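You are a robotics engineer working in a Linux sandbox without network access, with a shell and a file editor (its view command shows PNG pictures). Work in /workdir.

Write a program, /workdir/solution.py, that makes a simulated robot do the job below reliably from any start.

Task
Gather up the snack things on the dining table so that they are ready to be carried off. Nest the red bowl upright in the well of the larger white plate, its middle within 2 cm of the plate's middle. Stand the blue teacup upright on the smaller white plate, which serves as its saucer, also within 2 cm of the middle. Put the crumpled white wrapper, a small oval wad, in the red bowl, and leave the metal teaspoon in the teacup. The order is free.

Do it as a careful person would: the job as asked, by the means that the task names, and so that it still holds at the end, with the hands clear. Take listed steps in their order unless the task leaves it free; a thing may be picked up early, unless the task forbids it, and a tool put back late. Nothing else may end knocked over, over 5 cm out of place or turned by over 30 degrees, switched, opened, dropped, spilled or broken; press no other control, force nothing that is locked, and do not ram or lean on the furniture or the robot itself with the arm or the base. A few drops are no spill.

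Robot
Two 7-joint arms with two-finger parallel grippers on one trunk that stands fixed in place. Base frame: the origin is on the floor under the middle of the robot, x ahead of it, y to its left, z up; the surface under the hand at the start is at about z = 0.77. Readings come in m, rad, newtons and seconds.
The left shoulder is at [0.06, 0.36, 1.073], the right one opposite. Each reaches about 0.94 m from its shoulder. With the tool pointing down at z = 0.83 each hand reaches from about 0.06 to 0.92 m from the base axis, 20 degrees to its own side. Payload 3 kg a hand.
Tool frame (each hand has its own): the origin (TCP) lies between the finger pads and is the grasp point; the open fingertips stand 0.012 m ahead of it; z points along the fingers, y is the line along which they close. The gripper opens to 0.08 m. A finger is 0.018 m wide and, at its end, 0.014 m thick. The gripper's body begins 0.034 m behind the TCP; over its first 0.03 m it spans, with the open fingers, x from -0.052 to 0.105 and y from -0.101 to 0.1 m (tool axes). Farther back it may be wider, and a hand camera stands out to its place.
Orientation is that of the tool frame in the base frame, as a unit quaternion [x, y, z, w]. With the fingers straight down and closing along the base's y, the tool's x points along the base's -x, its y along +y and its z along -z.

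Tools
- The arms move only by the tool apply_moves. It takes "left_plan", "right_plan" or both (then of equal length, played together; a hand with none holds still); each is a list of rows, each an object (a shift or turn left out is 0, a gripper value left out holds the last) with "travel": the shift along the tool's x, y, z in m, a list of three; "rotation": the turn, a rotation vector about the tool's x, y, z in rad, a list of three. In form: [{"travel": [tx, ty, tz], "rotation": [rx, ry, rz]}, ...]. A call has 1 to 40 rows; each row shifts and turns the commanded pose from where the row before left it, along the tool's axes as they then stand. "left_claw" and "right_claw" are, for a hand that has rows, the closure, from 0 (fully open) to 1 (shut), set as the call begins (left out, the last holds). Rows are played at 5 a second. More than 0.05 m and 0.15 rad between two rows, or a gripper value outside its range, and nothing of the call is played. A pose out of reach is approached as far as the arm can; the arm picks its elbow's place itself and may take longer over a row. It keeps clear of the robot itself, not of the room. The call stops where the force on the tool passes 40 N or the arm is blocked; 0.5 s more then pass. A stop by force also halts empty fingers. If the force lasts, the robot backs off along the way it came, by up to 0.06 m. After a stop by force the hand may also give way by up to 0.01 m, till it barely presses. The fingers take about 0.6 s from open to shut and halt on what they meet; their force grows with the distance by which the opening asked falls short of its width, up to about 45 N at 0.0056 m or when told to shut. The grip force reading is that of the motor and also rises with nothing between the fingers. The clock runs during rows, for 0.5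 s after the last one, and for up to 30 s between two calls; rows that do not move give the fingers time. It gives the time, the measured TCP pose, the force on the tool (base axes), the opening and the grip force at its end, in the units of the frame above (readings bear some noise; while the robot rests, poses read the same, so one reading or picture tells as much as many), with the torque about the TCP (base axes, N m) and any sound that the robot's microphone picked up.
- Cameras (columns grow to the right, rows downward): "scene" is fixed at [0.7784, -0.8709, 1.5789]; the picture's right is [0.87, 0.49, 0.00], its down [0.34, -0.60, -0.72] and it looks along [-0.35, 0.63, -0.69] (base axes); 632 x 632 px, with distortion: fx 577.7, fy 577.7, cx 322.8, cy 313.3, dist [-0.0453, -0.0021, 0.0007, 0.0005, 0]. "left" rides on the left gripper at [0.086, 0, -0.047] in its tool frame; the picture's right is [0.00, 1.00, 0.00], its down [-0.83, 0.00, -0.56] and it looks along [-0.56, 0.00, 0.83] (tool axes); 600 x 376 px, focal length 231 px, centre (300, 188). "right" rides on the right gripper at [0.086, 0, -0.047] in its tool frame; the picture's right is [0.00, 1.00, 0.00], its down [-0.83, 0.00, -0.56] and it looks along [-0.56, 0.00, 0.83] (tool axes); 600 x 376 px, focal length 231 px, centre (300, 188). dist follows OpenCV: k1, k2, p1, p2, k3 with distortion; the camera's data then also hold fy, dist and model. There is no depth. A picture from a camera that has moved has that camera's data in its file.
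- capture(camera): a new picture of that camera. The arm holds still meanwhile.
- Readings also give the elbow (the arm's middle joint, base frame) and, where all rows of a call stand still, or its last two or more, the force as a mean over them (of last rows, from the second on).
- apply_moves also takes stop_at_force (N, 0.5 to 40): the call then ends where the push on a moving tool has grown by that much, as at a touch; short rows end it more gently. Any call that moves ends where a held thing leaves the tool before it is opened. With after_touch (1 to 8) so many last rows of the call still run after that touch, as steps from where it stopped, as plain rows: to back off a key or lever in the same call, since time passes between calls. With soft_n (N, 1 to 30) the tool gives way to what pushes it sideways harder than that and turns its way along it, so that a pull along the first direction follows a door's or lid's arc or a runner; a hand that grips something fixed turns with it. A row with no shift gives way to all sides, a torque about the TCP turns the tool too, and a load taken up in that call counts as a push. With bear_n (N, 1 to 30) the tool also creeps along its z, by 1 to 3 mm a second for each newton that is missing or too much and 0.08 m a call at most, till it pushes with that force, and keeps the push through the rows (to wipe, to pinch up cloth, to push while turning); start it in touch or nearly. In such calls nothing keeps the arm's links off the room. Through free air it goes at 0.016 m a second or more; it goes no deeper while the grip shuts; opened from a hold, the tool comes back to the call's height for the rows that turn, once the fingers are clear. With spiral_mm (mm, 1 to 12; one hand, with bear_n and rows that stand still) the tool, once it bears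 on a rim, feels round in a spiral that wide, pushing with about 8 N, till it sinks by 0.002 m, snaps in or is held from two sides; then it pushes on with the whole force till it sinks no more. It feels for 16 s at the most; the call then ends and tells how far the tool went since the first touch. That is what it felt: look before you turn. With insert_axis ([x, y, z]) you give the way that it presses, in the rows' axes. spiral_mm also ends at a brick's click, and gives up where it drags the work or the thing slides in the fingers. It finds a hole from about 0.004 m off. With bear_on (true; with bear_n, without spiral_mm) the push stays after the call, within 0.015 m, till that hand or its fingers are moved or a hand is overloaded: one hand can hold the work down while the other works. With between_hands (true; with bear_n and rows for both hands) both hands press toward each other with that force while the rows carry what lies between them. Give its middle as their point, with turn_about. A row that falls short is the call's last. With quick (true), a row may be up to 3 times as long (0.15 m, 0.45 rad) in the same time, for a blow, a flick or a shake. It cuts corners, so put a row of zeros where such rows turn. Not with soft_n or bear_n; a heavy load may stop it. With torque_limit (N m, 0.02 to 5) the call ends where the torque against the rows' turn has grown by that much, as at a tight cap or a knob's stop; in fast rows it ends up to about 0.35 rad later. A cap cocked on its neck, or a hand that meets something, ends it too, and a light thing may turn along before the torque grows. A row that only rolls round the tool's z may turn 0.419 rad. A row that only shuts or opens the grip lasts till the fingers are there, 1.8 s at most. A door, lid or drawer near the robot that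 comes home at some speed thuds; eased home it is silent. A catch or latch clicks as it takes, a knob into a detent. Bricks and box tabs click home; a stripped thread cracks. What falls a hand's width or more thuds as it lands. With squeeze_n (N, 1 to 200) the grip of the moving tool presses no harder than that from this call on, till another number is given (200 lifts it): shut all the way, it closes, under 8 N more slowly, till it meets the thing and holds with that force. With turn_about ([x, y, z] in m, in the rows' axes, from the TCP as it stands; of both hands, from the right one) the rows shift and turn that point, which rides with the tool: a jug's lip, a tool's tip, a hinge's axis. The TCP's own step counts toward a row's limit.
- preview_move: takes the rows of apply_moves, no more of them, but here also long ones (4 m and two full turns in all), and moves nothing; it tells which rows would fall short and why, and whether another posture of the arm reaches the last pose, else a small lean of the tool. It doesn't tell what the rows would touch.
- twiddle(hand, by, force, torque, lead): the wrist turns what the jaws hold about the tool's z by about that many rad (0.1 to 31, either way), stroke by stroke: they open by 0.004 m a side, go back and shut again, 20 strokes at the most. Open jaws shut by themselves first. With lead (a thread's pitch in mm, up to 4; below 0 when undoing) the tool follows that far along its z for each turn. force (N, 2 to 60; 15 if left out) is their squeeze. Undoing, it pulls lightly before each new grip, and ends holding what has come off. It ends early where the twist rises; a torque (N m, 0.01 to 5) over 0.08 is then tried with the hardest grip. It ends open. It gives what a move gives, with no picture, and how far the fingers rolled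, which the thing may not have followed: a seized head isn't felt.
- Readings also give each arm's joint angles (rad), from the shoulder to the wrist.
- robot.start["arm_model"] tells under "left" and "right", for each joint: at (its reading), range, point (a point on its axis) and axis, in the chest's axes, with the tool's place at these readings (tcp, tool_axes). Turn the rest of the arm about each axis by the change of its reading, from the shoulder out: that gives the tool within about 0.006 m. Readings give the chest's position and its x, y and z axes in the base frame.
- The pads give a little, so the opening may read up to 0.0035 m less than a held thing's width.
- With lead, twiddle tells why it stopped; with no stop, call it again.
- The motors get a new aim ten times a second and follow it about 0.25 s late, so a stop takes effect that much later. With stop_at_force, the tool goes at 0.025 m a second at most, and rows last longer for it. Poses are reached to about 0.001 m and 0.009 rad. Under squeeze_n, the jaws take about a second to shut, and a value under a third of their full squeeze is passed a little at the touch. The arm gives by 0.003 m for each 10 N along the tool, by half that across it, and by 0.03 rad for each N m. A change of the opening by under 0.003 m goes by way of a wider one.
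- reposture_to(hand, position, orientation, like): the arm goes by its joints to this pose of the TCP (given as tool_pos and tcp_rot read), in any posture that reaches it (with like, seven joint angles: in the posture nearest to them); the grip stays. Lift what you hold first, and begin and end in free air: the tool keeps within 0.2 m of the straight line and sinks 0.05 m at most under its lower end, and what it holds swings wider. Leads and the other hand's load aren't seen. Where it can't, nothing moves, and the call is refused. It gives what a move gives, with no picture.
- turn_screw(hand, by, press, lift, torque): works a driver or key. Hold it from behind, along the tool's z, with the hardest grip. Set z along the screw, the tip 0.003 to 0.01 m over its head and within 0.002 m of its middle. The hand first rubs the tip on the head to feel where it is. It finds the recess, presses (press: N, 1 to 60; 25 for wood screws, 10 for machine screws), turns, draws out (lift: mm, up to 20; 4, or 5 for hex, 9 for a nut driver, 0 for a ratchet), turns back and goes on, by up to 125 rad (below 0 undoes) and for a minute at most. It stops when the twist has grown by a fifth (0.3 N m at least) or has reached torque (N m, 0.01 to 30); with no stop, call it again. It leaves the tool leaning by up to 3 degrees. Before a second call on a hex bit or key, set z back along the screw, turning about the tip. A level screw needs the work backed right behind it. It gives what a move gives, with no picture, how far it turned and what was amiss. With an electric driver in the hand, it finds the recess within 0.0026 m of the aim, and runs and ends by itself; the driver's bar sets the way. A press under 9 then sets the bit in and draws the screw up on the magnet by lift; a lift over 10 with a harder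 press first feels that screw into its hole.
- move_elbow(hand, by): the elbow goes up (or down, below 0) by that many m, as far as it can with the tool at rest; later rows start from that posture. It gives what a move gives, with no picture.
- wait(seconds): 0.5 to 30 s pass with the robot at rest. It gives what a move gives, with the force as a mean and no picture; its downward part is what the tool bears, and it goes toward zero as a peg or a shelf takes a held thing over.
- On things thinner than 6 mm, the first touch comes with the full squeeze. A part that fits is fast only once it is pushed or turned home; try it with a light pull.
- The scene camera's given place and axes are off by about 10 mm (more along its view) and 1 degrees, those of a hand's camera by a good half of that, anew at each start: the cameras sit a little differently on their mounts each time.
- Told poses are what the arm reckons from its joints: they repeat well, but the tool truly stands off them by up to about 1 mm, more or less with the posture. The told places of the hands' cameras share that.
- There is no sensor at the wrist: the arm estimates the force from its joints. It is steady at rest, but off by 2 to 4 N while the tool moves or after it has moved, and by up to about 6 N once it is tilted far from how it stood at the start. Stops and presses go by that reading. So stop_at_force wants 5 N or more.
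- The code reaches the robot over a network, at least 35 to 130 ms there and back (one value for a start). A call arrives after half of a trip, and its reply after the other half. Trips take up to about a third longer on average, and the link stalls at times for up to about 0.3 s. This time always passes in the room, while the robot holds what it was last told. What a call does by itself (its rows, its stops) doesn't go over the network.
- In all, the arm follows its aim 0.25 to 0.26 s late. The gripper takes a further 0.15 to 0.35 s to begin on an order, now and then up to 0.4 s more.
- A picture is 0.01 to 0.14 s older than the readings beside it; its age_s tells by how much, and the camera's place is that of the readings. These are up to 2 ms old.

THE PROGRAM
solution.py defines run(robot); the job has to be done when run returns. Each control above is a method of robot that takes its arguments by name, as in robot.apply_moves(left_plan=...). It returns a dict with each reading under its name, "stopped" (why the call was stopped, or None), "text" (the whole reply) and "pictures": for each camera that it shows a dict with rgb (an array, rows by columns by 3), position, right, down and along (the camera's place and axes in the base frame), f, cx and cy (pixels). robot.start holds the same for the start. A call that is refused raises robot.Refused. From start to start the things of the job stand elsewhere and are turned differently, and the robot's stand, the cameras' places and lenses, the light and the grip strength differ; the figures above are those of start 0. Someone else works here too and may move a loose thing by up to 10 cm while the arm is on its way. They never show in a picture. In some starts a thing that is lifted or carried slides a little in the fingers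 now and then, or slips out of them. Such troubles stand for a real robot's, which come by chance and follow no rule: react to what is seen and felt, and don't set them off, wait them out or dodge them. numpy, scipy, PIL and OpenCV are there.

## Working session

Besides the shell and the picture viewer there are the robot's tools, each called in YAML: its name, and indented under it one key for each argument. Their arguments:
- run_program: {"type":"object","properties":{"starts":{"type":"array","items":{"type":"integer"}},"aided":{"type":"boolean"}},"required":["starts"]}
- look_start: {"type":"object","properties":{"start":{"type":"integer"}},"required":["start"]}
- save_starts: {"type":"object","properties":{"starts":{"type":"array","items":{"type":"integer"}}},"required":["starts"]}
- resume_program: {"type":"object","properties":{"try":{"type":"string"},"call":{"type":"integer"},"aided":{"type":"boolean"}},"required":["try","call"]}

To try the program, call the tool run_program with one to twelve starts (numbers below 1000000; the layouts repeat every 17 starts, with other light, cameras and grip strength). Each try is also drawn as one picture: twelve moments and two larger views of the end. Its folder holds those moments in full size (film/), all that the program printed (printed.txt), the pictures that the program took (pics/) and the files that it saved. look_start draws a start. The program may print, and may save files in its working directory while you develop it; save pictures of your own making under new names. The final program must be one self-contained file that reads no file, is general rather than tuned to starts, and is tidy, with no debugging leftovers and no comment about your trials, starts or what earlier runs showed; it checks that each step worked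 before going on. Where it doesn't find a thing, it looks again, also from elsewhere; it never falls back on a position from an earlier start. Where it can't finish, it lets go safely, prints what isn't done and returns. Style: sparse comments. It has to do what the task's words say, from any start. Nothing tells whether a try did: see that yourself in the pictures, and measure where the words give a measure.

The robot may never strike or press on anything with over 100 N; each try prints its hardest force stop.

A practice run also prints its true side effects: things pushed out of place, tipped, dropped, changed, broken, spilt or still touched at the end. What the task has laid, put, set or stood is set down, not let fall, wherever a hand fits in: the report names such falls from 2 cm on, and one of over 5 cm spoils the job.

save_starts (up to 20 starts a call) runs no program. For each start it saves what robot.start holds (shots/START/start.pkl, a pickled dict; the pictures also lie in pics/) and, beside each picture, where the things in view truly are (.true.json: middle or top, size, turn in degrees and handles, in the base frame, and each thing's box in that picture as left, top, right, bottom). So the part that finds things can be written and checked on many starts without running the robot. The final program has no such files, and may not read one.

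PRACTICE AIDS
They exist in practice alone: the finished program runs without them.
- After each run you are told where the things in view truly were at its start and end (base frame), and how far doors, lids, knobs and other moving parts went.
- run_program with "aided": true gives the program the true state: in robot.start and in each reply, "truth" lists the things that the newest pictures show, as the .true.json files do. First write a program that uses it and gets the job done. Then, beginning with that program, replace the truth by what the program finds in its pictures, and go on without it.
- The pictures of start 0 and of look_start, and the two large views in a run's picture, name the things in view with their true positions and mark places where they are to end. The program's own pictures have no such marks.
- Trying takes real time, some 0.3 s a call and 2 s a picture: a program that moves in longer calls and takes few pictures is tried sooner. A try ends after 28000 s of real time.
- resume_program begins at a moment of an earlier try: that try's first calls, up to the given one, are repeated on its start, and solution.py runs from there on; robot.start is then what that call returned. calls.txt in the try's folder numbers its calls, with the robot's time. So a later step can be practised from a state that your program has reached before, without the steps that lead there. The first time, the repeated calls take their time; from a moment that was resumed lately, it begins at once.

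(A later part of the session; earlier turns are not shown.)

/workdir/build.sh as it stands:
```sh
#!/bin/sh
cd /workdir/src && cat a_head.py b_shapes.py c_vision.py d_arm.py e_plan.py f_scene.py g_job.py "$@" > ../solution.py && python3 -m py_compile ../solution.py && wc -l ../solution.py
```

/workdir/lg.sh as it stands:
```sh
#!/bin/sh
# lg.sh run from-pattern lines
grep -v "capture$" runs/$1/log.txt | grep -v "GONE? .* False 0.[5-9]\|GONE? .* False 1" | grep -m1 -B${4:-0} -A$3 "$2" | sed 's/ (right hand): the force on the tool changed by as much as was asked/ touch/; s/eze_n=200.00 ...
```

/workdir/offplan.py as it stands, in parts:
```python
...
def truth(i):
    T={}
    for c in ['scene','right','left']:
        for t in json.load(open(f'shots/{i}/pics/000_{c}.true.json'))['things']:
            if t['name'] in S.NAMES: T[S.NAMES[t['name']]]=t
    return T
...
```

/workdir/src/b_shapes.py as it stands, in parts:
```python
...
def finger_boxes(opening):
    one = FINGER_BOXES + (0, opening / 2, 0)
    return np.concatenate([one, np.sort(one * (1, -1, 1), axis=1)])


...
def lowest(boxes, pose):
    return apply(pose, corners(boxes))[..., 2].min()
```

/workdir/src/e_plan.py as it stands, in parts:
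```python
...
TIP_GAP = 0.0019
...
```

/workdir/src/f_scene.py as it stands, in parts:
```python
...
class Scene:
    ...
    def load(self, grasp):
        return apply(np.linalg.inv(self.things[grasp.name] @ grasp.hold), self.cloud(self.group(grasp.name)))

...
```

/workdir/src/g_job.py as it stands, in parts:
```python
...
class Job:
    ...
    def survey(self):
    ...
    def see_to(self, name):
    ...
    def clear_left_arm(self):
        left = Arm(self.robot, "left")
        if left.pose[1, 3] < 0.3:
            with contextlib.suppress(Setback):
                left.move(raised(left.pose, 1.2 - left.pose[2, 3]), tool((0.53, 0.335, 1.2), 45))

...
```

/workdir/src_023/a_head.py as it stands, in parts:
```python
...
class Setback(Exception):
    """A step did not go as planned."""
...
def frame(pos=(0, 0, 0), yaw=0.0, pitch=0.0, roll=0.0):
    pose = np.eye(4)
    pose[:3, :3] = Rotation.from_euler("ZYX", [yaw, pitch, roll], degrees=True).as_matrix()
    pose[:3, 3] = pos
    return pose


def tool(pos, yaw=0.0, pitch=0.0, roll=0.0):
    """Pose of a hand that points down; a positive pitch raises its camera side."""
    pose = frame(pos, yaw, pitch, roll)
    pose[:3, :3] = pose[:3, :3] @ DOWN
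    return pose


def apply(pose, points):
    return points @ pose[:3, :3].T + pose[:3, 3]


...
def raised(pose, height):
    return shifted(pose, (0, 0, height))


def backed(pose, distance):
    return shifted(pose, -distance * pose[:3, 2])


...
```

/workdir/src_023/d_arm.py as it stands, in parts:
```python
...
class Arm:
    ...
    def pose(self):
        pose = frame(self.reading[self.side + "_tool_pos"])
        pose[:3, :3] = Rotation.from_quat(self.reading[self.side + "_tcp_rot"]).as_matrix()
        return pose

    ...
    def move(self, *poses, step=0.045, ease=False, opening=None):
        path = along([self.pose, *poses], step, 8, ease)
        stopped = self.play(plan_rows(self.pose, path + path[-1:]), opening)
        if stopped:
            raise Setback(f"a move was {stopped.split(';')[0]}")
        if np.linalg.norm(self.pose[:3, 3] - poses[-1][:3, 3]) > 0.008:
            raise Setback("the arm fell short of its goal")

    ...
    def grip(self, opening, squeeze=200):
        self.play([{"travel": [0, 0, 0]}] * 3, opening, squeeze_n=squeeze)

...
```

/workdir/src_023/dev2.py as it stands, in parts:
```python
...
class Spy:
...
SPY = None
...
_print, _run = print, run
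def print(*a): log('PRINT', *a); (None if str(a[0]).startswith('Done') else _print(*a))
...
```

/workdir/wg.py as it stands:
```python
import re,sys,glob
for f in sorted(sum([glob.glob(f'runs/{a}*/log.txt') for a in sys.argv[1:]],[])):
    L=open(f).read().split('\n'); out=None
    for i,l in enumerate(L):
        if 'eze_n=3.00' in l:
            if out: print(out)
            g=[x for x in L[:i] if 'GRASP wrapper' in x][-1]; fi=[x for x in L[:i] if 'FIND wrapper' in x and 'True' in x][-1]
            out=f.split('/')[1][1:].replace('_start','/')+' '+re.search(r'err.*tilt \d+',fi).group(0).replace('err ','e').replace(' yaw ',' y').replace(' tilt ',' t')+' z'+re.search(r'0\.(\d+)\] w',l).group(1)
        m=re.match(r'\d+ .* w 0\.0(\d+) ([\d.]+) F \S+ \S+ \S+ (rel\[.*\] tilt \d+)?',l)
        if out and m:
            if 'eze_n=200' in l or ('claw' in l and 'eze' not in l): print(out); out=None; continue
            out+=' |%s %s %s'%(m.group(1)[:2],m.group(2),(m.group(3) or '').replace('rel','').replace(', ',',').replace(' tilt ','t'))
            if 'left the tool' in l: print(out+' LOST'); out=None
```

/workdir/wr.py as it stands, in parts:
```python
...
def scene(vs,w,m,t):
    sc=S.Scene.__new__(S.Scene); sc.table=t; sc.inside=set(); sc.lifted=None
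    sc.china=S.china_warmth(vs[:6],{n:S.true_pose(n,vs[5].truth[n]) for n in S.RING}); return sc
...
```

```bash
cd /workdir && ./build.sh && cmp solution.py ok_024.py; python3 wg.py 027 | cut -c1-200; grep -H "GRASP wrapper" runs/027*/log.txt | sed 's/runs.027_start//; s/.log.txt://' | cut -c1-170
```

```text
1483 ../solution.py
27/3012 e0.9 y-177 t0 z7875 |56 7.4  |50 7.2  |50 5.2 [-19,6,15]t11 LOST
27/3012 e1.0 y-178 t0 z7863 |54 7.3  |48 6.5  |48 6.5 [-1,0,1]t0 |48 6.7 [-1,0,1]t12 |48 6.7 [0,0,1]t12 |48 6.8 [-1,0,1]t11
27/377777 e1.9 y-176 t0 z7873 |58 6.0  |52 3.6  |52 3.5 [-20,6,17]t11 LOST
27/377777 e3.4 y-178 t0 z7854 |55 2.7  |49 5.5  |49 5.5 [-3,1,0]t1 |49 5.4 [-3,1,0]t1 |49 5.6 [-3,1,1]t1 |49 5.3 [-3,1,0]t1
27/41017 e3.6 y-177 t0 z7839 |54 4.7  |49 5.5  |49 5.6 [-2,-2,-2]t0 |49 5.5 [-3,-2,-2]t1 |49 4.8 [-3,-1,-2]t0 |49 5.6 [-3,-1,-1]t0
27/512345 e0.3 y3 t0 z785 |55 2.0  |49 5.2  |49 5.3 [0,1,-1]t0 |49 5.5 [0,2,-1]t0 |49 5.8 [0,1,-1]t0 |49 5.3 [0,1,0]t0
27/561234 e3.1 y-177 t0 z7846 |55 2.3  |49 5.4  |49 5.3 [-3,-1,-1]t0 |49 5.3 [-2,-1,-1]t1 |49 5.6 [-3,-1,0]t0 |49 5.5 [-3,-1,0]t0
3012   GRASP wrapper bowl True None 0.5s
3012   GRASP wrapper None True ([-0.02, 0.0, 0.016, -20.0, -23.0, 0.0], 6.7, [0.62, -0.29, 0.79, 23.32, -23.0, 0.0]) 2.6s
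3012   GRASP wrapper bowl True ([0.0, 0.0, 0.016, 0.0, -17.0, 0.0], 0.8, [0.61, -0.17, 0.79, 16.03, -17.0, 0.0]) 1.3s
377777   GRASP wrapper bowl True None 0.5s
377777   GRASP wrapper None True ([-0.02, 0.0, 0.016, -20.0, -23.0, 0.0], 6.7, [0.62, -0.29, 0.79, 23.76, -23.0, 0.0]) 2.6s
377777   GRASP wrapper bowl True ([0.0, 0.0, 0.015, -10.0, -10.0, 0.0], 1.2, [0.61, -0.2, 0.79, 4.39, -10.0, 0.0]) 1.4s
41017   GRASP wrapper bowl True ([0.0, 0.0, 0.014, 0.0, 0.0, 0.0], 0.0, [0.56, -0.28, 0.78, 11.75, 0.0, 0.0]) 1.2s
512345   GRASP wrapper bowl True ([0.0, 0.0, 0.015, 0.0, -10.0, 0.0], 0.5, [0.56, -0.34, 0.79, 57.03, -10.0, 0.0]) 1.4s
561234   GRASP wrapper bowl True ([0.0, 0.0, 0.015, 0.0, -10.0, 0.0], 0.5, [0.56, -0.28, 0.79, 11.87, -10.0, 0.0]) 1.2s
```

```bash
cd /workdir && ./lg.sh 027_start3012 "GRASP wrapper None" 16 | cut -c1-190; ./lg.sh 027_start377777 "GRASP wrapper None" 16 | cut -c1-190; python3 wg.py 0 | grep -v "z78[1-5]" | grep "\[-\?[1-3][0-9]," | cut -c1-150 | tail -24
```

```text
   GRASP wrapper None True ([-0.02, 0.0, 0.016, -20.0, -23.0, 0.0], 6.7, [0.62, -0.29, 0.79, 23.32, -23.0, 0.0]) 2.6s
67 98.6 r 5 _claw=0.00 [0.5946, -0.3052, 0.8642] w 0.0799 0.1 F [-1.0, -0.1, 0.8]    
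69 99.9 r 3  [0.6125, -0.2969, 0.819] w 0.0799 0.2 F [-0.5, 0.5, 0.1]    
71 103.8 r 16 force=6.00 [0.6247, -0.291, 0.7862] w 0.0799 0.0 F [-1.3, -0.2, -0.3]    
72 106.3 r 3 eze_n=3.00 _claw=0.62 [0.6251, -0.2912, 0.7875] w 0.0567 7.4 F [-1.7, 0.2, 3.5]    
73 107.5 r 3 eze_n=14.00 _claw=0.38 [0.625, -0.2915, 0.7878] w 0.0505 7.2 F [-0.6, 0.4, 2.4]    
74 108.6 r 6  [0.6246, -0.2915, 0.7954] w 0.0502 5.2 F [-3.4, -1.0, 6.5] rel[-19, 6, 15] tilt 11 row 4 (right hand): the held thing left the tool; the commanded pose is n
PRINT wrapper: a move was row 4 (right hand): the held thing left the tool
   PLACE None [0.585, -0.174, 0.786, 23.317, -23.0, 0.0] 0.2s
76 110.8 r 7  [0.5858, -0.1731, 0.8136] w 0.0489 0.1 F [0.3, 1.0, -0.3] rel[-9, -1, 35] tilt 0   
77 112.5 r 14 force=6.00 [0.5854, -0.1738, 0.8023] w 0.0489 0.1 F [0.1, 0.7, -0.1] rel[-14, -1, 25] tilt 0 row 6 touch;  
78 114.1 r 3 _claw=0.21 [0.5854, -0.1737, 0.8023] w 0.0629 0.0 F [-0.8, 0.0, -0.6]    
79 115.9 r 6  [0.5638, -0.1824, 0.8577] w 0.0629 0.1 F [-1.7, 0.9, -0.9]    
80 118.0 r 8  [0.547, -0.1899, 0.9342] w 0.0629 0.0 F [-0.7, 0.8, -0.8]    
82 120.3 r 8 _claw=0.00 [0.604, -0.1578, 0.9726] w 0.0799 0.0 F [-0.4, -0.1, -0.4]    
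   FIND wrapper 1 True ['0.89/1.0', '0.89/1.0', '0.37/1.0', '0.23/1.0', '0.74/1.0'] [ 0.606 -0.167  0.77 ] 16 0 err 1.0 yaw -178 tilt 0 0.4s
   PLACED? wrapper False 239.7
   GRASP wrapper None True ([-0.02, 0.0, 0.016, -20.0, -23.0, 0.0], 6.7, [0.62, -0.29, 0.79, 23.76, -23.0, 0.0]) 2.6s
68 103.2 r 5 _claw=0.00 [0.5931, -0.3063, 0.8656] w 0.0796 0.0 F [-0.5, 1.3, -0.3]    
70 104.7 r 4  [0.611, -0.2974, 0.8184] w 0.0796 0.1 F [-0.6, -1.7, -0.9]    
72 108.3 r 15 force=6.00 [0.6233, -0.2924, 0.7863] w 0.0796 0.0 F [1.2, 0.3, -0.6]    
73 111.1 r 3 eze_n=3.00 _claw=0.62 [0.6232, -0.2924, 0.7873] w 0.0587 6.0 F [0.5, 1.1, 1.4]    
74 113.0 r 3 eze_n=14.00 _claw=0.35 [0.6234, -0.2925, 0.7886] w 0.0521 3.6 F [1.3, 0.7, 1.8]    
75 114.3 r 6  [0.623, -0.2927, 0.7958] w 0.0521 3.5 F [-0.7, -0.3, 4.3] rel[-20, 6, 17] tilt 11 row 4 (right hand): the held thing left the tool; the commanded pose is no
PRINT wrapper: a move was row 4 (right hand): the held thing left the tool
   PLACE None [0.566, -0.174, 0.787, 23.758, -23.0, 0.0] 0.2s
77 116.4 r 7  [0.5651, -0.1733, 0.815] w 0.051 0.0 F [-0.5, 0.5, 0.1] rel[-15, -38, 39] tilt 0   
78 117.6 r 14 force=6.00 [0.5657, -0.1741, 0.8108] w 0.051 0.1 F [-0.4, 0.4, -0.2] rel[-17, -37, 35] tilt 0 row 3 touch;  
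79 119.1 r 3 _claw=0.19 [0.5658, -0.1742, 0.8109] w 0.0651 0.1 F [-0.4, 0.4, -0.2]    
80 120.9 r 6  [0.5442, -0.1828, 0.8663] w 0.0651 0.0 F [-0.1, 1.3, 1.3]    
81 123.0 r 8  [0.526, -0.1911, 0.942] w 0.0651 0.1 F [0.8, -0.1, -1.3]    
83 125.2 r 8 _claw=0.00 [0.5847, -0.1571, 0.973] w 0.0801 0.0 F [-0.2, -1.0, 0.2]    
   FIND wrapper 1 True ['0.81/1.0', '0.32/0.6', '0.54/1.0', '0.30/0.8', '0.04/1.0'] [ 0.607 -0.2    0.77 ] 16 0 err 2.9 yaw -176 tilt 0 0.5s
86 128.4 r 10 _claw=0.00 [0.6071, -0.2425, 0.9884] w 0.0801 0.1 F [1.4, 0.4, -0.6]    
11/3 e2.5 y-177 t0 z786 |54 4.0  |48 7.5  |49 5.6 [-22,2,11]t2 |49 5.7 [-21,1,11]t2 |49 5.3 [-22,2,12]t2
12/17 e5.9 y173 t21 z7892 |61 4.0  |55 8.7  |53 0.0 [28,8,3]t32 LOST
12/28 e4.7 y175 t22 z7892 |58 1.0  |54 9.0  |65 0.0 [39,20,17]t19 LOSTTraceback (most recent call last):
  File "/workdir/wg.py", line 8, in <module>
    out=f.split('/')[1][1:].replace('_start','/')+' '+re.search(r'err.*tilt \d+',fi).group(0).replace('err ','e').replace(' yaw ',' y').replace(' tilt ',' t')+' z'+re.search(r'0\.(\d+)\] w',l).group(1)
                                                      ^^^^^^^^^^^^^^^^^^^^^^^^^^^^^^^^^^^^
AttributeError: 'NoneType' object has no attribute 'group'
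```

```bash
cd /workdir && python3 - <<'E'
import pickle
from PIL import Image, ImageDraw
st,L=pickle.load(open('runs/027_start3012/log.pkl','rb'))
caps=[(i+1,r['pictures']['right']['rgb']) for i,(k,kw,r) in enumerate(L) if k=='capture' and 58<i<90]
im=Image.new('RGB',(1350,2*282))
for j,(i,rgb) in enumerate(caps[:6]):
    p=Image.fromarray(rgb).resize((450,282)); ImageDraw.Draw(p).text((4,4),str(i),fill=(255,255,0)); im.paste(p,((j%3)*450,(j//3)*282))
im.save('v.png')
E
```

```text
(no output)
```

View /workdir/v.png

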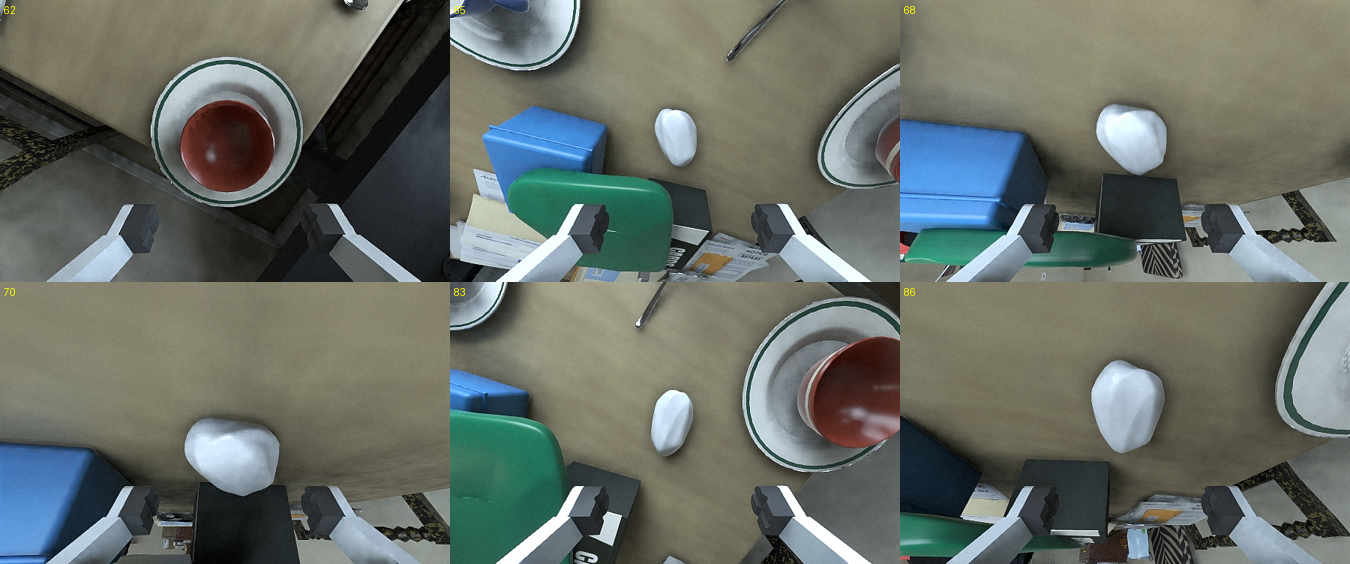

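```bash
cd /workdir && cat src/dev4.py | head -40; cat src/dev3.py
```

```text
import random
def run(robot):
    robot = Spy(robot); arm = Arm(robot, 'right'); rng = random.Random(repr(robot.start['right_tool_pos']))
    Z = [{"travel": [0, 0, 0]}] * 3; out = []
    left = Arm(robot, 'left')
    if left.pose[1, 3] < 0.3: left.move(raised(left.pose, 1.2 - left.pose[2, 3]), tool((0.53, 0.335, 1.2), 45))
    arm.move(tool((0.48, -0.33, 0.96))); robot.capture(camera='right')
    def state():
        t = robot.truth['wrapper']
        return '%s t%d w%.1f f%.0f' % (np.round(1000 * apply(np.linalg.inv(arm.pose), np.array(t['centre']))).astype(int).tolist(), t['tilt'], arm.opening * 1000, arm.squeeze)
    t = robot.truth['wrapper']; home = frame((*t['centre'][:2], 0.77), t['yaw'])
    trials = [(gap, bite) for gap in (0.001, 0.003, 0.005) for bite in (0.003, 0.007, 0.011)] * 4; rng.shuffle(trials)
    try:
      for gap, bite in trials:
        t = robot.truth['wrapper']
        if np.hypot(*(np.array(t['centre']) - home[:3, 3])[:2]) > 0.05 or t['centre'][2] > 0.79: out.append('STRAY'); break
        yaw = (t['yaw'] - heading(home) + 90) % 180 - 90 + heading(home)
        W = frame((*t['centre'][:2], 0.77), yaw); pitch = rng.choice((0, 0, 10))
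        flip = min((0, 180), key=lambda f: strain(home @ tool((0, 0, 0.015), f)))
        g = tool((rng.gauss(0, 0.004), rng.gauss(0, 0.0015), 0), flip + rng.gauss(0, 3), pitch); g = raised(g, gap - lowest(finger_boxes(0.08), g))
        p = W @ g; res = []; ok = 'OK'
        try:
            arm.move(raised(arm.pose, 0.82 - arm.pose[2, 3]), raised(p, 0.035), opening=0.08)
            arm.move(raised(p, 0.004), p, step=0.012)
            arm.grip(0.03, squeeze=3); arm.grip(arm.opening - bite, squeeze=14); res.append(state())
            arm.move(raised(p, 0.025), step=0.008); res.append(state())
            q = home @ g; r = home @ frame(yaw=25) @ g
            arm.move(shifted(r, (-0.015, 0.015, 0.1)), raised(q, 0.03), shifted(r, (0.015, -0.015, 0.1)), raised(q, 0.025), step=0.02, ease=True)
            res.append(state())
            arm.move(raised(q, 0.002), step=0.008)
        except Setback as e:
            ok = 'LOST%d' % len(res); res.append(str(e)[19:75:1].replace(' (right hand)', '')); res.append(state())
        arm.grip(0.08)
        if ok != 'OK': arm.move(raised(arm.pose, 0.9 - arm.pose[2, 3])); robot.capture(camera='right')
        out.append('%s %s %s p%d t%d %s' % (ok, gap, bite, pitch, t['tilt'], ' | '.join(res)))
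    finally: open('trials.txt', 'w').write('\n'.join(out) + '\n')
    _print(len(out), sum(o[:2] == 'OK' for o in out))
# drop harness: lets the wrapper and the spoon go once each at a chosen point of the carry
import random
DROPS = {}
_put_down = Job.put_down
def put_down(self, holder):
    name = self.held.name
    if holder in VESSELS and name not in DROPS:
        rng = random.Random(repr(SPY.start['right_tool_pos']) + name + SEED); DROPS[name] = True
        over = self.over(self.held, self.choose_place(holder), holder)
        at = over @ np.linalg.inv(self.held.hold); goal = self.scene.things[holder][:3, 3]
        way = (self.scene.things[name][:3, 3] - goal) * (1, 1, 0); d = np.linalg.norm(way)
        r = min(d, rng.uniform(*RANGE[name]))
        self.travel(shifted(over, (goal + way / d * r - at[:3, 3]) * (1, 1, 0) + (0, 0, 0.012)))
        self.arm.play([{"travel": [0, 0, 0]}] * 3, self.arm.opening + 0.03); self.arm.grip(0.0)
        print('DROP', name, round(r, 3))
        raise Setback('dropped on purpose')
    return _put_down(self, holder)
Job.put_down = put_down
SEED = 'b'; RANGE = {'wrapper': (0.06, 0.14), 'spoon': (0.045, 0.11)}
```

```bash
cd /workdir && cat > src/dev6.py <<'E'
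import random
def run(robot):
    global SPY
    robot = SPY = Spy(robot); job = Job(robot); arm = job.arm; rng = random.Random(repr(robot.start['right_tool_pos']) + SEED); out = []
    job.clear_left_arm(); job.survey()
    for n in ('cup', 'spoon'): job.see_to(n)
    table = job.scene.table; job.held = None
    arm.move(raised(arm.pose, 0.03), tool((0.47, -0.30, 0.97)), opening=0.08); robot.capture(camera='right')
    def state():
        t = robot.truth['wrapper']
        return '%s t%d w%.0f f%.0f' % (str(np.round(1000 * apply(np.linalg.inv(arm.pose), np.array(t['centre']))).astype(int).tolist()).replace(' ', ''), t['tilt'], arm.opening * 1000, arm.squeeze)
    homes = [np.array([0.51, -0.27]), np.array([0.45, -0.32])]
    trials = list(TRIALS); rng.shuffle(trials)
    try:
      while trials and len(out) < COUNT:
        t = robot.truth['wrapper']; c = np.array(t['centre']); yaw = (t['yaw'] + 90) % 180 - 90
        if c[2] > 0.792 or np.hypot(*(c[:2] - (0.48, -0.30))) > 0.16: out.append('STRAY'); break
        fetch = np.hypot(*(c[:2] - (0.48, -0.30))) > 0.075 or abs(yaw) > 45
        x, skew, pitch = (0, 0, 0) if fetch else trials.pop()
        skew *= rng.choice((1, -1)); x *= np.sign(pitch) or rng.choice((1, -1))
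        W = frame((*c[:2], table), yaw)
        g = tool((x + rng.gauss(0, 0.0015), rng.gauss(0, 0.001), 0), skew, pitch); g = raised(g, TIP_GAP - lowest(finger_boxes(0.08), g))
        p = W @ g; res = []; ok = 'OK'
        home = max(homes, key=lambda h: np.hypot(*(h - c[:2]))); q = frame((*home, table), rng.uniform(-15, 15)) @ g
        try:
            arm.move(raised(arm.pose, max(0, 0.825 - arm.pose[2, 3])), backed(p, 0.045), raised(p, 0.003), opening=0.08, step=0.03)
            arm.move(p, step=0.002)
            arm.grip(0.03, squeeze=3)
            for _ in range(3):
                arm.grip(arm.opening - 0.007, squeeze=14)
                if arm.squeeze > 3.5: break
            res.append(state())
            arm.move(raised(arm.pose, 0.008), raised(backed(arm.pose, 0.02), 0.008), step=0.008); res.append(state())
            arm.move(raised(q, 0.03), step=0.035, ease=True); res.append(state())
            if not arm.holds: raise Setback('gone')
            arm.move(raised(q, 0.003), step=0.008)
        except Setback as e:
            ok = 'LOST%d' % len(res); res.append(state())
        arm.grip(0.08)
        if ok != 'OK': arm.move(backed(arm.pose, 0.05), tool((*arm.pose[:2, 3], 0.9))); robot.capture(camera='right')
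        moved = apply(np.linalg.inv(W), np.array(robot.truth['wrapper']['centre']))
        out.append('%s %d %d %d %d %d %d %d ; %s' % (ok, round(x * 1000), skew, pitch, t['tilt'], abs(t['yaw']) > 90, moved[0] * 1000, moved[1] * 1000, ' | '.join(res)))
    finally: open('trials.txt', 'w').write('\n'.join(out) + '\n')
    _print(len(out), sum(o[:2] == 'OK' for o in out))
SEED = 'a'; COUNT = 56
TRIALS = [(x, s, p) for x, s in [(0, 20), (0, 30), (0, 40), (0.01, 20), (0.01, 30), (0.01, 40), (0.02, 0), (0.02, 10), (0.02, 20), (0.02, 30), (0.03, 0), (0.03, 10), (0.03, 20)] for p in (-23, -10, 20, 40)]
E
./build.sh dev2.py dev6.py; python3 -c "print([s%17 for s in (2014,2015,2016,2017,2018,2019,2020,2021)])"
```

```text
1601 ../solution.py
[8, 9, 10, 11, 12, 13, 14, 15]
```

run_program:
  starts: [2014,2015,2018,2019,2031,2032,2035,2036]
  aided: true

```text
start 2014: the program crashed; ended at 931 s after 487 calls; force stops 0; side effects: green mailer was pushed out of place; picture: runs/028_start2014/film.png
truly, at the start (base frame, m): stoneware bowl middle [0.66, 0.0, 0.801], turned 0.0 degrees; dinner plate middle [0.451, -0.02, 0.782], turned 3.0 degrees; teacup middle [0.34, -0.438, 0.801], turned 90.0 degrees; dessert plate middle [0.51, -0.54, 0.78], turned 0.0 degrees; crumpled wrapper middle [0.551, -0.279, 0.785], turned 168.0 degrees; teaspoon middle [0.316, -0.241, 0.777], turned 52.0 degrees
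truly, at the end (base frame, m): stoneware bowl middle [0.66, 0.0, 0.801], turned 0.0 degrees; dinner plate middle [0.451, -0.02, 0.782], turned 3.0 degrees; teacup middle [0.516, -0.534, 0.806], turned 70.0 degrees; dessert plate middle [0.51, -0.54, 0.78], turned 0.0 degrees; crumpled wrapper middle [0.452, -0.324, 0.785], turned -179.0 degrees; teaspoon middle [0.514, -0.577, 0.829], turned 90.0 degrees; card file box middle [0.709, -0.419, 0.812], turned 12.0 degrees; holiday card box middle [0.764, -0.202, 0.814], turned 12.0 degrees; padded mailer middle [0.809, -0.285, 0.871], turned 51.0 degrees
Traceback (most recent call last):
  File "solution.py", line 1595, in run
    if ok != 'OK': arm.move(backed(arm.pose, 0.05), tool((*arm.pose[:2, 3], 0.9))); robot.capture(camera='right')
                   ~~~~~~~~^^^^^^^^^^^^^^^^^^^^^^^^^^^^^^^^^^^^^^^^^^^^^^^^^^^^^^^
  File "solution.py", line 735, in move
    raise Setback("the arm fell short of its goal")
<run_path>.Setback: the arm fell short of its goal

start 2015: the program crashed; ended at 783 s after 410 calls; force stops 1, the hardest at 40 N; side effects: none; picture: runs/028_start2015/film.png
truly, at the start (base frame, m): stoneware bowl middle [0.71, 0.0, 0.801], turned 0.0 degrees; dinner plate middle [0.455, -0.046, 0.782], turned 84.0 degrees; teacup middle [0.373, -0.406, 0.801], turned 90.0 degrees; dessert plate middle [0.56, -0.54, 0.78], turned 0.0 degrees; crumpled wrapper middle [0.518, -0.341, 0.785], turned 0.0 degrees; teaspoon middle [0.461, -0.252, 0.777], turned -17.0 degrees; card file box middle [0.759, -0.419, 0.812], turned 12.0 degrees; padded mailer middle [0.813, -0.309, 0.871], turned 25.0 degrees
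truly, at the end (base frame, m): stoneware bowl middle [0.71, 0.0, 0.801], turned 0.0 degrees; dinner plate middle [0.455, -0.046, 0.782], turned 84.0 degrees; teacup middle [0.565, -0.533, 0.806], turned 75.0 degrees; dessert plate middle [0.56, -0.54, 0.78], turned 0.0 degrees; crumpled wrapper middle [0.485, -0.287, 0.785], turned -32.0 degrees; teaspoon middle [0.532, -0.529, 0.83], turned -31.0 degrees; card file box middle [0.759, -0.419, 0.812], turned 12.0 degrees; padded mailer middle [0.831, -0.28, 0.871], turned 35.0 degrees; holiday card box middle [0.814, -0.202, 0.814], turned 12.0 degrees
Traceback (most recent call last):
  File "solution.py", line 1595, in run
    if ok != 'OK': arm.move(backed(arm.pose, 0.05), tool((*arm.pose[:2, 3], 0.9))); robot.capture(camera='right')
                   ~~~~~~~~^^^^^^^^^^^^^^^^^^^^^^^^^^^^^^^^^^^^^^^^^^^^^^^^^^^^^^^
  File "solution.py", line 735, in move
    raise Setback("the arm fell short of its goal")
<run_path>.Setback: the arm fell short of its goal

start 2018: the program crashed; ended at 153 s after 103 calls; force stops 0; side effects: none; picture: runs/028_start2018/film.png
truly, at the start (base frame, m): stoneware bowl middle [0.71, 0.0, 0.801], turned 0.0 degrees; dinner plate middle [0.48, -0.07, 0.782], turned 0.0 degrees; teacup middle [0.39, -0.438, 0.801], turned 90.0 degrees; dessert plate middle [0.56, -0.54, 0.78], turned 0.0 degrees; crumpled wrapper middle [0.574, -0.349, 0.785], turned 0.0 degrees; teaspoon middle [0.443, -0.257, 0.777], turned -19.0 degrees
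truly, at the end (base frame, m): stoneware bowl middle [0.71, 0.0, 0.801], turned 0.0 degrees; dinner plate middle [0.48, -0.07, 0.782], turned 0.0 degrees; teacup middle [0.563, -0.539, 0.806], turned 84.0 degrees; dessert plate middle [0.56, -0.54, 0.78], turned 0.0 degrees; crumpled wrapper middle [0.527, -0.258, 0.785], turned 35.0 degrees; teaspoon middle [0.533, -0.535, 0.83], turned -30.0 degrees; card file box middle [0.759, -0.419, 0.812], turned 12.0 degrees; padded mailer middle [0.813, -0.309, 0.871], turned 25.0 degrees; holiday card box middle [0.814, -0.202, 0.814], turned 12.0 degrees
cup: the cup is not where it was
Traceback (most recent call last):
  File "solution.py", line 1595, in run
    if ok != 'OK': arm.move(backed(arm.pose, 0.05), tool((*arm.pose[:2, 3], 0.9))); robot.capture(camera='right')
                   ~~~~~~~~^^^^^^^^^^^^^^^^^^^^^^^^^^^^^^^^^^^^^^^^^^^^^^^^^^^^^^^
  File "solution.py", line 733, in move
    raise Setback(f"a move was {stopped.split(';')[0]}")
<run_path>.Setback: a move was stopped in row 3 (right hand): the arm was blocked (arm near the robot's body)

start 2019: the program ran to its end; ended at 946 s after 515 calls; force stops 0; side effects: none; picture: runs/028_start2019/film.png
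truly, at the start (base frame, m): stoneware bowl middle [0.71, 0.0, 0.801], turned 0.0 degrees; dinner plate middle [0.457, -0.023, 0.782], turned 23.0 degrees; teacup middle [0.363, -0.433, 0.801], turned 90.0 degrees; dessert plate middle [0.56, -0.54, 0.78], turned 0.0 degrees; crumpled wrapper middle [0.56, -0.274, 0.785], turned -171.0 degrees; teaspoon middle [0.4, -0.248, 0.777], turned 14.0 degrees; holiday card box middle [0.814, -0.202, 0.814], turned 12.0 degrees
truly, at the end (base frame, m): stoneware bowl middle [0.71, 0.0, 0.801], turned 0.0 degrees; dinner plate middle [0.457, -0.023, 0.782], turned 23.0 degrees; teacup middle [0.566, -0.536, 0.806], turned 70.0 degrees; dessert plate middle [0.56, -0.54, 0.78], turned 0.0 degrees; crumpled wrapper middle [0.453, -0.322, 0.785], turned 161.0 degrees; teaspoon middle [0.532, -0.556, 0.829], turned 16.0 degrees; card file box middle [0.759, -0.419, 0.812], turned 12.0 degrees; padded mailer middle [0.821, -0.306, 0.871], turned 28.0 degrees; holiday card box middle [0.814, -0.202, 0.814], turned 12.0 degrees
55 41

start 2031: the program ran to its end; ended at 958 s after 519 calls; force stops 0; side effects: green mailer was pushed out of place; picture: runs/028_start2031/film.png
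truly, at the start (base frame, m): stoneware bowl middle [0.66, 0.0, 0.801], turned 0.0 degrees; dinner plate middle [0.451, -0.02, 0.782], turned 3.0 degrees; teacup middle [0.34, -0.438, 0.801], turned 90.0 degrees; dessert plate middle [0.51, -0.54, 0.78], turned 0.0 degrees; crumpled wrapper middle [0.551, -0.279, 0.785], turned 168.0 degrees; teaspoon middle [0.316, -0.241, 0.777], turned 52.0 degrees; card file box middle [0.709, -0.419, 0.812], turned 12.0 degrees; glasses case middle [0.3, -0.812, 0.839], turned 19.0 degrees
truly, at the end (base frame, m): stoneware bowl middle [0.66, 0.0, 0.801], turned 0.0 degrees; dinner plate middle [0.451, -0.02, 0.782], turned 3.0 degrees; teacup middle [0.515, -0.533, 0.806], turned 73.0 degrees; dessert plate middle [0.51, -0.54, 0.78], turned 0.0 degrees; crumpled wrapper middle [0.443, -0.321, 0.785], turned -23.0 degrees; teaspoon middle [0.511, -0.584, 0.835], turned 89.0 degrees; card file box middle [0.709, -0.419, 0.812], turned 12.0 degrees; holiday card box middle [0.764, -0.202, 0.814], turned 12.0 degrees; padded mailer middle [0.815, -0.281, 0.871], turned 28.0 degrees
55 37

start 2032: the program crashed; ended at 526 s after 291 calls; force stops 2, the hardest at 40 N; side effects: green mailer was pushed out of place; picture: runs/028_start2032/film.png
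truly, at the start (base frame, m): stoneware bowl middle [0.71, 0.0, 0.801], turned 0.0 degrees; dinner plate middle [0.455, -0.046, 0.782], turned 84.0 degrees; teacup middle [0.373, -0.406, 0.801], turned 90.0 degrees; dessert plate middle [0.56, -0.54, 0.78], turned 0.0 degrees; crumpled wrapper middle [0.518, -0.341, 0.785], turned 0.0 degrees; teaspoon middle [0.461, -0.252, 0.777], turned -17.0 degrees; card file box middle [0.759, -0.419, 0.812], turned 12.0 degrees; padded mailer middle [0.813, -0.309, 0.871], turned 25.0 degrees; glasses case middle [0.35, -0.812, 0.839], turned 19.0 degrees
truly, at the end (base frame, m): stoneware bowl middle [0.71, 0.0, 0.801], turned 0.0 degrees; dinner plate middle [0.455, -0.046, 0.782], turned 84.0 degrees; teacup middle [0.565, -0.536, 0.806], turned 69.0 degrees; dessert plate middle [0.56, -0.54, 0.78], turned 0.0 degrees; crumpled wrapper middle [0.507, -0.272, 0.785], turned 31.0 degrees; teaspoon middle [0.532, -0.532, 0.83], turned -34.0 degrees; padded mailer middle [0.666, -0.18, 0.837], turned 94.0 degrees; card file box middle [0.759, -0.419, 0.812], turned 12.0 degrees; holiday card box middle [0.814, -0.202, 0.814], turned 12.0 degrees
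spoon: the spoon is not where it was
Traceback (most recent call last):
  File "solution.py", line 1595, in run
    if ok != 'OK': arm.move(backed(arm.pose, 0.05), tool((*arm.pose[:2, 3], 0.9))); robot.capture(camera='right')
                   ~~~~~~~~^^^^^^^^^^^^^^^^^^^^^^^^^^^^^^^^^^^^^^^^^^^^^^^^^^^^^^^
  File "solution.py", line 735, in move
    raise Setback("the arm fell short of its goal")
<run_path>.Setback: the arm fell short of its goal

start 2035: the program ran to its end; ended at 1099 s after 574 calls; force stops 0; side effects: none; picture: runs/028_start2035/film.png
truly, at the start (base frame, m): stoneware bowl middle [0.71, 0.0, 0.801], turned 0.0 degrees; dinner plate middle [0.48, -0.07, 0.782], turned 0.0 degrees; teacup middle [0.39, -0.438, 0.801], turned 90.0 degrees; dessert plate middle [0.56, -0.54, 0.78], turned 0.0 degrees; crumpled wrapper middle [0.574, -0.349, 0.785], turned 0.0 degrees; teaspoon middle [0.443, -0.257, 0.777], turned -19.0 degrees
truly, at the end (base frame, m): stoneware bowl middle [0.71, 0.0, 0.801], turned 0.0 degrees; dinner plate middle [0.48, -0.07, 0.782], turned 0.0 degrees; teacup middle [0.535, -0.554, 0.806], turned 101.0 degrees; dessert plate middle [0.56, -0.54, 0.78], turned 0.0 degrees; crumpled wrapper middle [0.499, -0.288, 0.785], turned 27.0 degrees; teaspoon middle [0.507, -0.544, 0.833], turned -45.0 degrees; card file box middle [0.759, -0.419, 0.812], turned 12.0 degrees; padded mailer middle [0.818, -0.313, 0.871], turned 27.0 degrees; holiday card box middle [0.814, -0.202, 0.814], turned 12.0 degrees
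cup: the cup is not where it was
spoon: the cup is not where it was
56 39

start 2036: the program ran to its end; ended at 1001 s after 535 calls; force stops 0; side effects: none; picture: runs/028_start2036/film.png
truly, at the start (base frame, m): stoneware bowl middle [0.71, 0.0, 0.801], turned 0.0 degrees; dinner plate middle [0.457, -0.023, 0.782], turned 23.0 degrees; teacup middle [0.363, -0.433, 0.801], turned 90.0 degrees; dessert plate middle [0.56, -0.54, 0.78], turned 0.0 degrees; crumpled wrapper middle [0.56, -0.274, 0.785], turned -171.0 degrees; teaspoon middle [0.4, -0.248, 0.777], turned 14.0 degrees; card file box middle [0.759, -0.419, 0.812], turned 12.0 degrees; padded mailer middle [0.813, -0.309, 0.871], turned 25.0 degrees; holiday card box middle [0.814, -0.202, 0.814], turned 12.0 degrees; glasses case middle [0.35, -0.812, 0.839], turned 19.0 degrees
truly, at the end (base frame, m): stoneware bowl middle [0.71, 0.0, 0.801], turned 0.0 degrees; dinner plate middle [0.457, -0.023, 0.782], turned 23.0 degrees; teacup middle [0.563, -0.532, 0.806], turned 89.0 degrees; dessert plate middle [0.56, -0.54, 0.78], turned 0.0 degrees; crumpled wrapper middle [0.512, -0.269, 0.785], turned -171.0 degrees; teaspoon middle [0.531, -0.552, 0.83], turned 14.0 degrees; card file box middle [0.759, -0.419, 0.812], turned 12.0 degrees; padded mailer middle [0.816, -0.317, 0.87], turned 27.0 degrees; holiday card box middle [0.814, -0.202, 0.814], turned 12.0 degrees
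cup: the cup is not where it was
55 46
```

```bash
cd /workdir && cp ok_024.py solution.py && cat > tg.py <<'E'
import sys,glob,collections
R=[l.split(';')[0].split() for a in sys.argv[1:] for f in glob.glob(f'runs/{a}*/trials.txt') for l in open(f) if ';' in l]
T=collections.defaultdict(list)
for r in R: T[abs(int(r[1])),abs(int(r[2])),int(r[3])].append(r[0]=='OK')
P=sorted({k[2] for k in T}); print('x skew',P)
for x,s in sorted({k[:2] for k in T}): print(x,s,'  '.join('%d/%d'%(sum(T[x,s,p]),len(T[x,s,p])) for p in P))
print(collections.Counter(r[0] for r in R))
E
python3 tg.py 028
```

```text
x skew [-23, -10, 0, 20, 40]
0 0 0/0  0/0  14/16  0/0  0/0
0 20 6/7  4/7  0/0  6/7  4/6
0 30 3/5  3/6  0/0  3/6  3/7
0 40 3/5  4/6  0/0  4/6  4/5
10 20 5/5  5/6  0/0  6/7  5/7
10 30 2/7  3/6  0/0  3/5  6/7
10 40 3/7  6/6  0/0  3/6  4/6
20 0 6/6  7/7  0/0  6/6  6/6
20 10 4/6  6/6  0/0  3/5  5/6
20 20 6/7  7/7  0/0  6/6  6/6
20 30 3/6  4/5  0/0  5/7  4/6
30 0 7/7  4/5  0/0  6/6  4/6
30 10 3/6  7/7  0/0  6/6  2/7
30 20 4/5  6/7  0/0  5/7  2/5
Counter({'OK': 252, 'LOST1': 56, 'LOST3': 21, 'LOST2': 6, 'LOST0': 1})
```

```bash
cd /workdir && cat runs/028*/trials.txt | grep LOST1 | sort -k3,3n -k2,2n | awk 'NR%2==0' | cut -c1-110; echo; cat runs/028*/trials.txt | grep "LOST[23]" | awk 'NR%3==0' | cut -c1-130
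```

```text
LOST1 0 -40 40 0 0 10 -8 ; [-10,0,-8] t0 w50 f6 | [-11,0,-7] t1 w54 f2
LOST1 -20 -30 -23 0 1 6 -7 ; [-22,5,11] t0 w55 f4 | [-21,6,17] t6 w54 f2
LOST1 -20 -30 -23 0 1 7 -9 ; [-25,6,11] t2 w52 f6 | [-26,7,15] t8 w51 f4
LOST1 -10 -30 -23 0 1 5 -7 ; [-15,5,8] t0 w56 f4 | [-16,7,14] t9 w55 f3
LOST1 0 -30 20 0 0 -12 6 ; [13,-1,8] t1 w55 f10 | [13,-1,10] t3 w50 f4
LOST1 10 -30 20 0 0 -9 5 ; [19,-4,9] t1 w50 f8 | [16,-1,15] t1 w62 f0
LOST1 20 -30 20 0 0 -6 8 ; [25,-5,13] t1 w49 f6 | [25,-6,17] t5 w48 f5
LOST1 -30 -20 -23 0 1 2 -7 ; [-28,5,14] t1 w51 f5 | [-28,7,18] t7 w51 f5
LOST1 30 -20 20 0 0 -3 5 ; [26,-6,11] t1 w53 f6 | [25,-3,16] t1 w66 f0
LOST1 -30 -10 -23 0 1 1 -1 ; [-29,4,13] t1 w50 f5 | [-29,5,17] t8 w50 f4
LOST1 -20 -10 -23 0 1 2 0 ; [-18,3,8] t1 w53 f5 | [-17,4,13] t8 w52 f3
LOST1 30 -10 40 0 0 -4 6 ; [24,-2,25] t1 w48 f12 | [19,2,35] t0 w44 f0
LOST1 30 0 40 0 0 -1 -3 ; [23,-2,20] t1 w48 f8 | [20,-1,24] t3 w48 f1
LOST1 30 10 40 0 0 -9 -2 ; [27,-3,22] t8 w48 f5 | [28,1,32] t15 w47 f1
LOST1 0 20 -10 0 0 4 0 ; [1,1,0] t1 w54 f7 | [-1,0,8] t1 w53 f0
LOST1 0 20 20 0 1 -6 -2 ; [9,0,4] t3 w48 f6 | [8,3,9] t14 w47 f4
LOST1 0 20 40 0 1 -3 -3 ; [0,0,2] t4 w55 f4 | [0,2,5] t14 w54 f2
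LOST1 10 20 40 0 0 -8 -6 ; [15,0,16] t0 w51 f6 | [14,0,17] t1 w52 f3
LOST1 -10 30 -10 0 0 7 8 ; [-19,-1,4] t1 w50 f5 | [-20,0,4] t1 w53 f1
LOST1 -10 30 -23 0 0 10 14 ; [-21,4,11] t1 w47 f4 | [-18,8,15] t12 w46 f0
LOST1 0 30 -10 0 0 1 1 ; [1,1,0] t0 w57 f6 | [0,1,1] t1 w60 f0
LOST1 0 30 -23 0 1 -6 -5 ; [5,0,-1] t0 w58 f4 | [10,1,0] t7 w56 f0
LOST1 0 30 20 0 1 -6 0 ; [2,-1,1] t1 w53 f5 | [2,2,6] t8 w53 f3
LOST1 0 30 40 0 0 3 1 ; [-5,-1,-2] t0 w67 f4 | [-7,-2,-2] t0 w65 f0
LOST1 -10 40 -23 0 0 13 12 ; [-22,-2,10] t1 w48 f20 | [-21,-3,22] t0 w52 f0
LOST1 0 40 -10 0 1 -4 -2 ; [3,0,-1] t0 w61 f7 | [5,0,2] t0 w64 f1
LOST1 0 40 -23 0 1 -6 -1 ; [6,1,-2] t1 w60 f6 | [8,2,-1] t1 w60 f4
LOST1 10 40 20 0 1 -14 -26 ; [24,3,10] t3 w45 f9 | [29,-4,39] t0 w43 f0

LOST3 -10 -40 -23 0 0 20 -27 ; [-36,2,16] t2 w66 f0 | [-33,-2,44] t0 w52 f0 | [-33,66,49] t0 w52 f0 | [-33,66,49] t0 w52 f0
LOST3 -10 30 -23 0 0 10 10 ; [-19,-1,9] t0 w60 f0 | [-16,-1,37] t0 w60 f0 | [54,-52,12] t0 w60 f0 | [54,-52,12] t0 w60 f0
LOST2 0 0 0 0 0 -90 16 ; [3,0,-1] t0 w49 f6 | [2,0,-1] t0 w49 f6 | [-7,-6,30] t0 w47 f0
LOST3 30 20 40 0 1 -31 -21 ; [49,2,44] t0 w20 f0 | [43,2,70] t0 w20 f0 | [87,-2,115] t0 w20 f0 | [87,-2,115] t0 w20 f0
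LOST2 10 -30 20 0 0 0 33 ; [15,-4,7] t0 w53 f6 | [15,-4,8] t0 w53 f6 | [20,-2,39] t0 w52 f0
LOST3 -10 30 -23 0 0 9 8 ; [-19,-2,10] t0 w59 f0 | [-16,-2,37] t0 w59 f0 | [-83,13,69] t0 w59 f0 | [-83,13,69] t0 w59 f0
LOST3 20 -10 40 0 0 -65 -38 ; [14,-4,13] t0 w52 f4 | [15,-3,13] t2 w52 f5 | [14,-3,13] t2 w52 f4 | [14,-2,19] t1 w52 f2
LOST3 0 30 -23 0 0 76 36 ; [-15,0,7] t0 w58 f0 | [-15,-1,6] t0 w55 f1 | [-15,-1,7] t0 w55 f1 | [-15,-1,7] t0 w55 f1
LOST3 30 -10 40 0 1 -41 10 ; [55,0,48] t0 w9 f0 | [50,0,74] t0 w9 f0 | [0,74,42] t0 w9 f0 | [0,74,42] t0 w9 f0
```

```bash
cd /workdir && ./build.sh && cmp solution.py ok_024.py && echo same && grep -n "open(\|pickle\|truth\|import " solution.py; grep -c "#" solution.py
```

```text
1483 ../solution.py
same
2:import contextlib
3:import itertools
5:import cv2
6:import numpy as np
7:from scipy import ndimage
8:from scipy.optimize import least_squares
9:from scipy.spatial import cKDTree
10:from scipy.spatial.transform import Rotation
24
```

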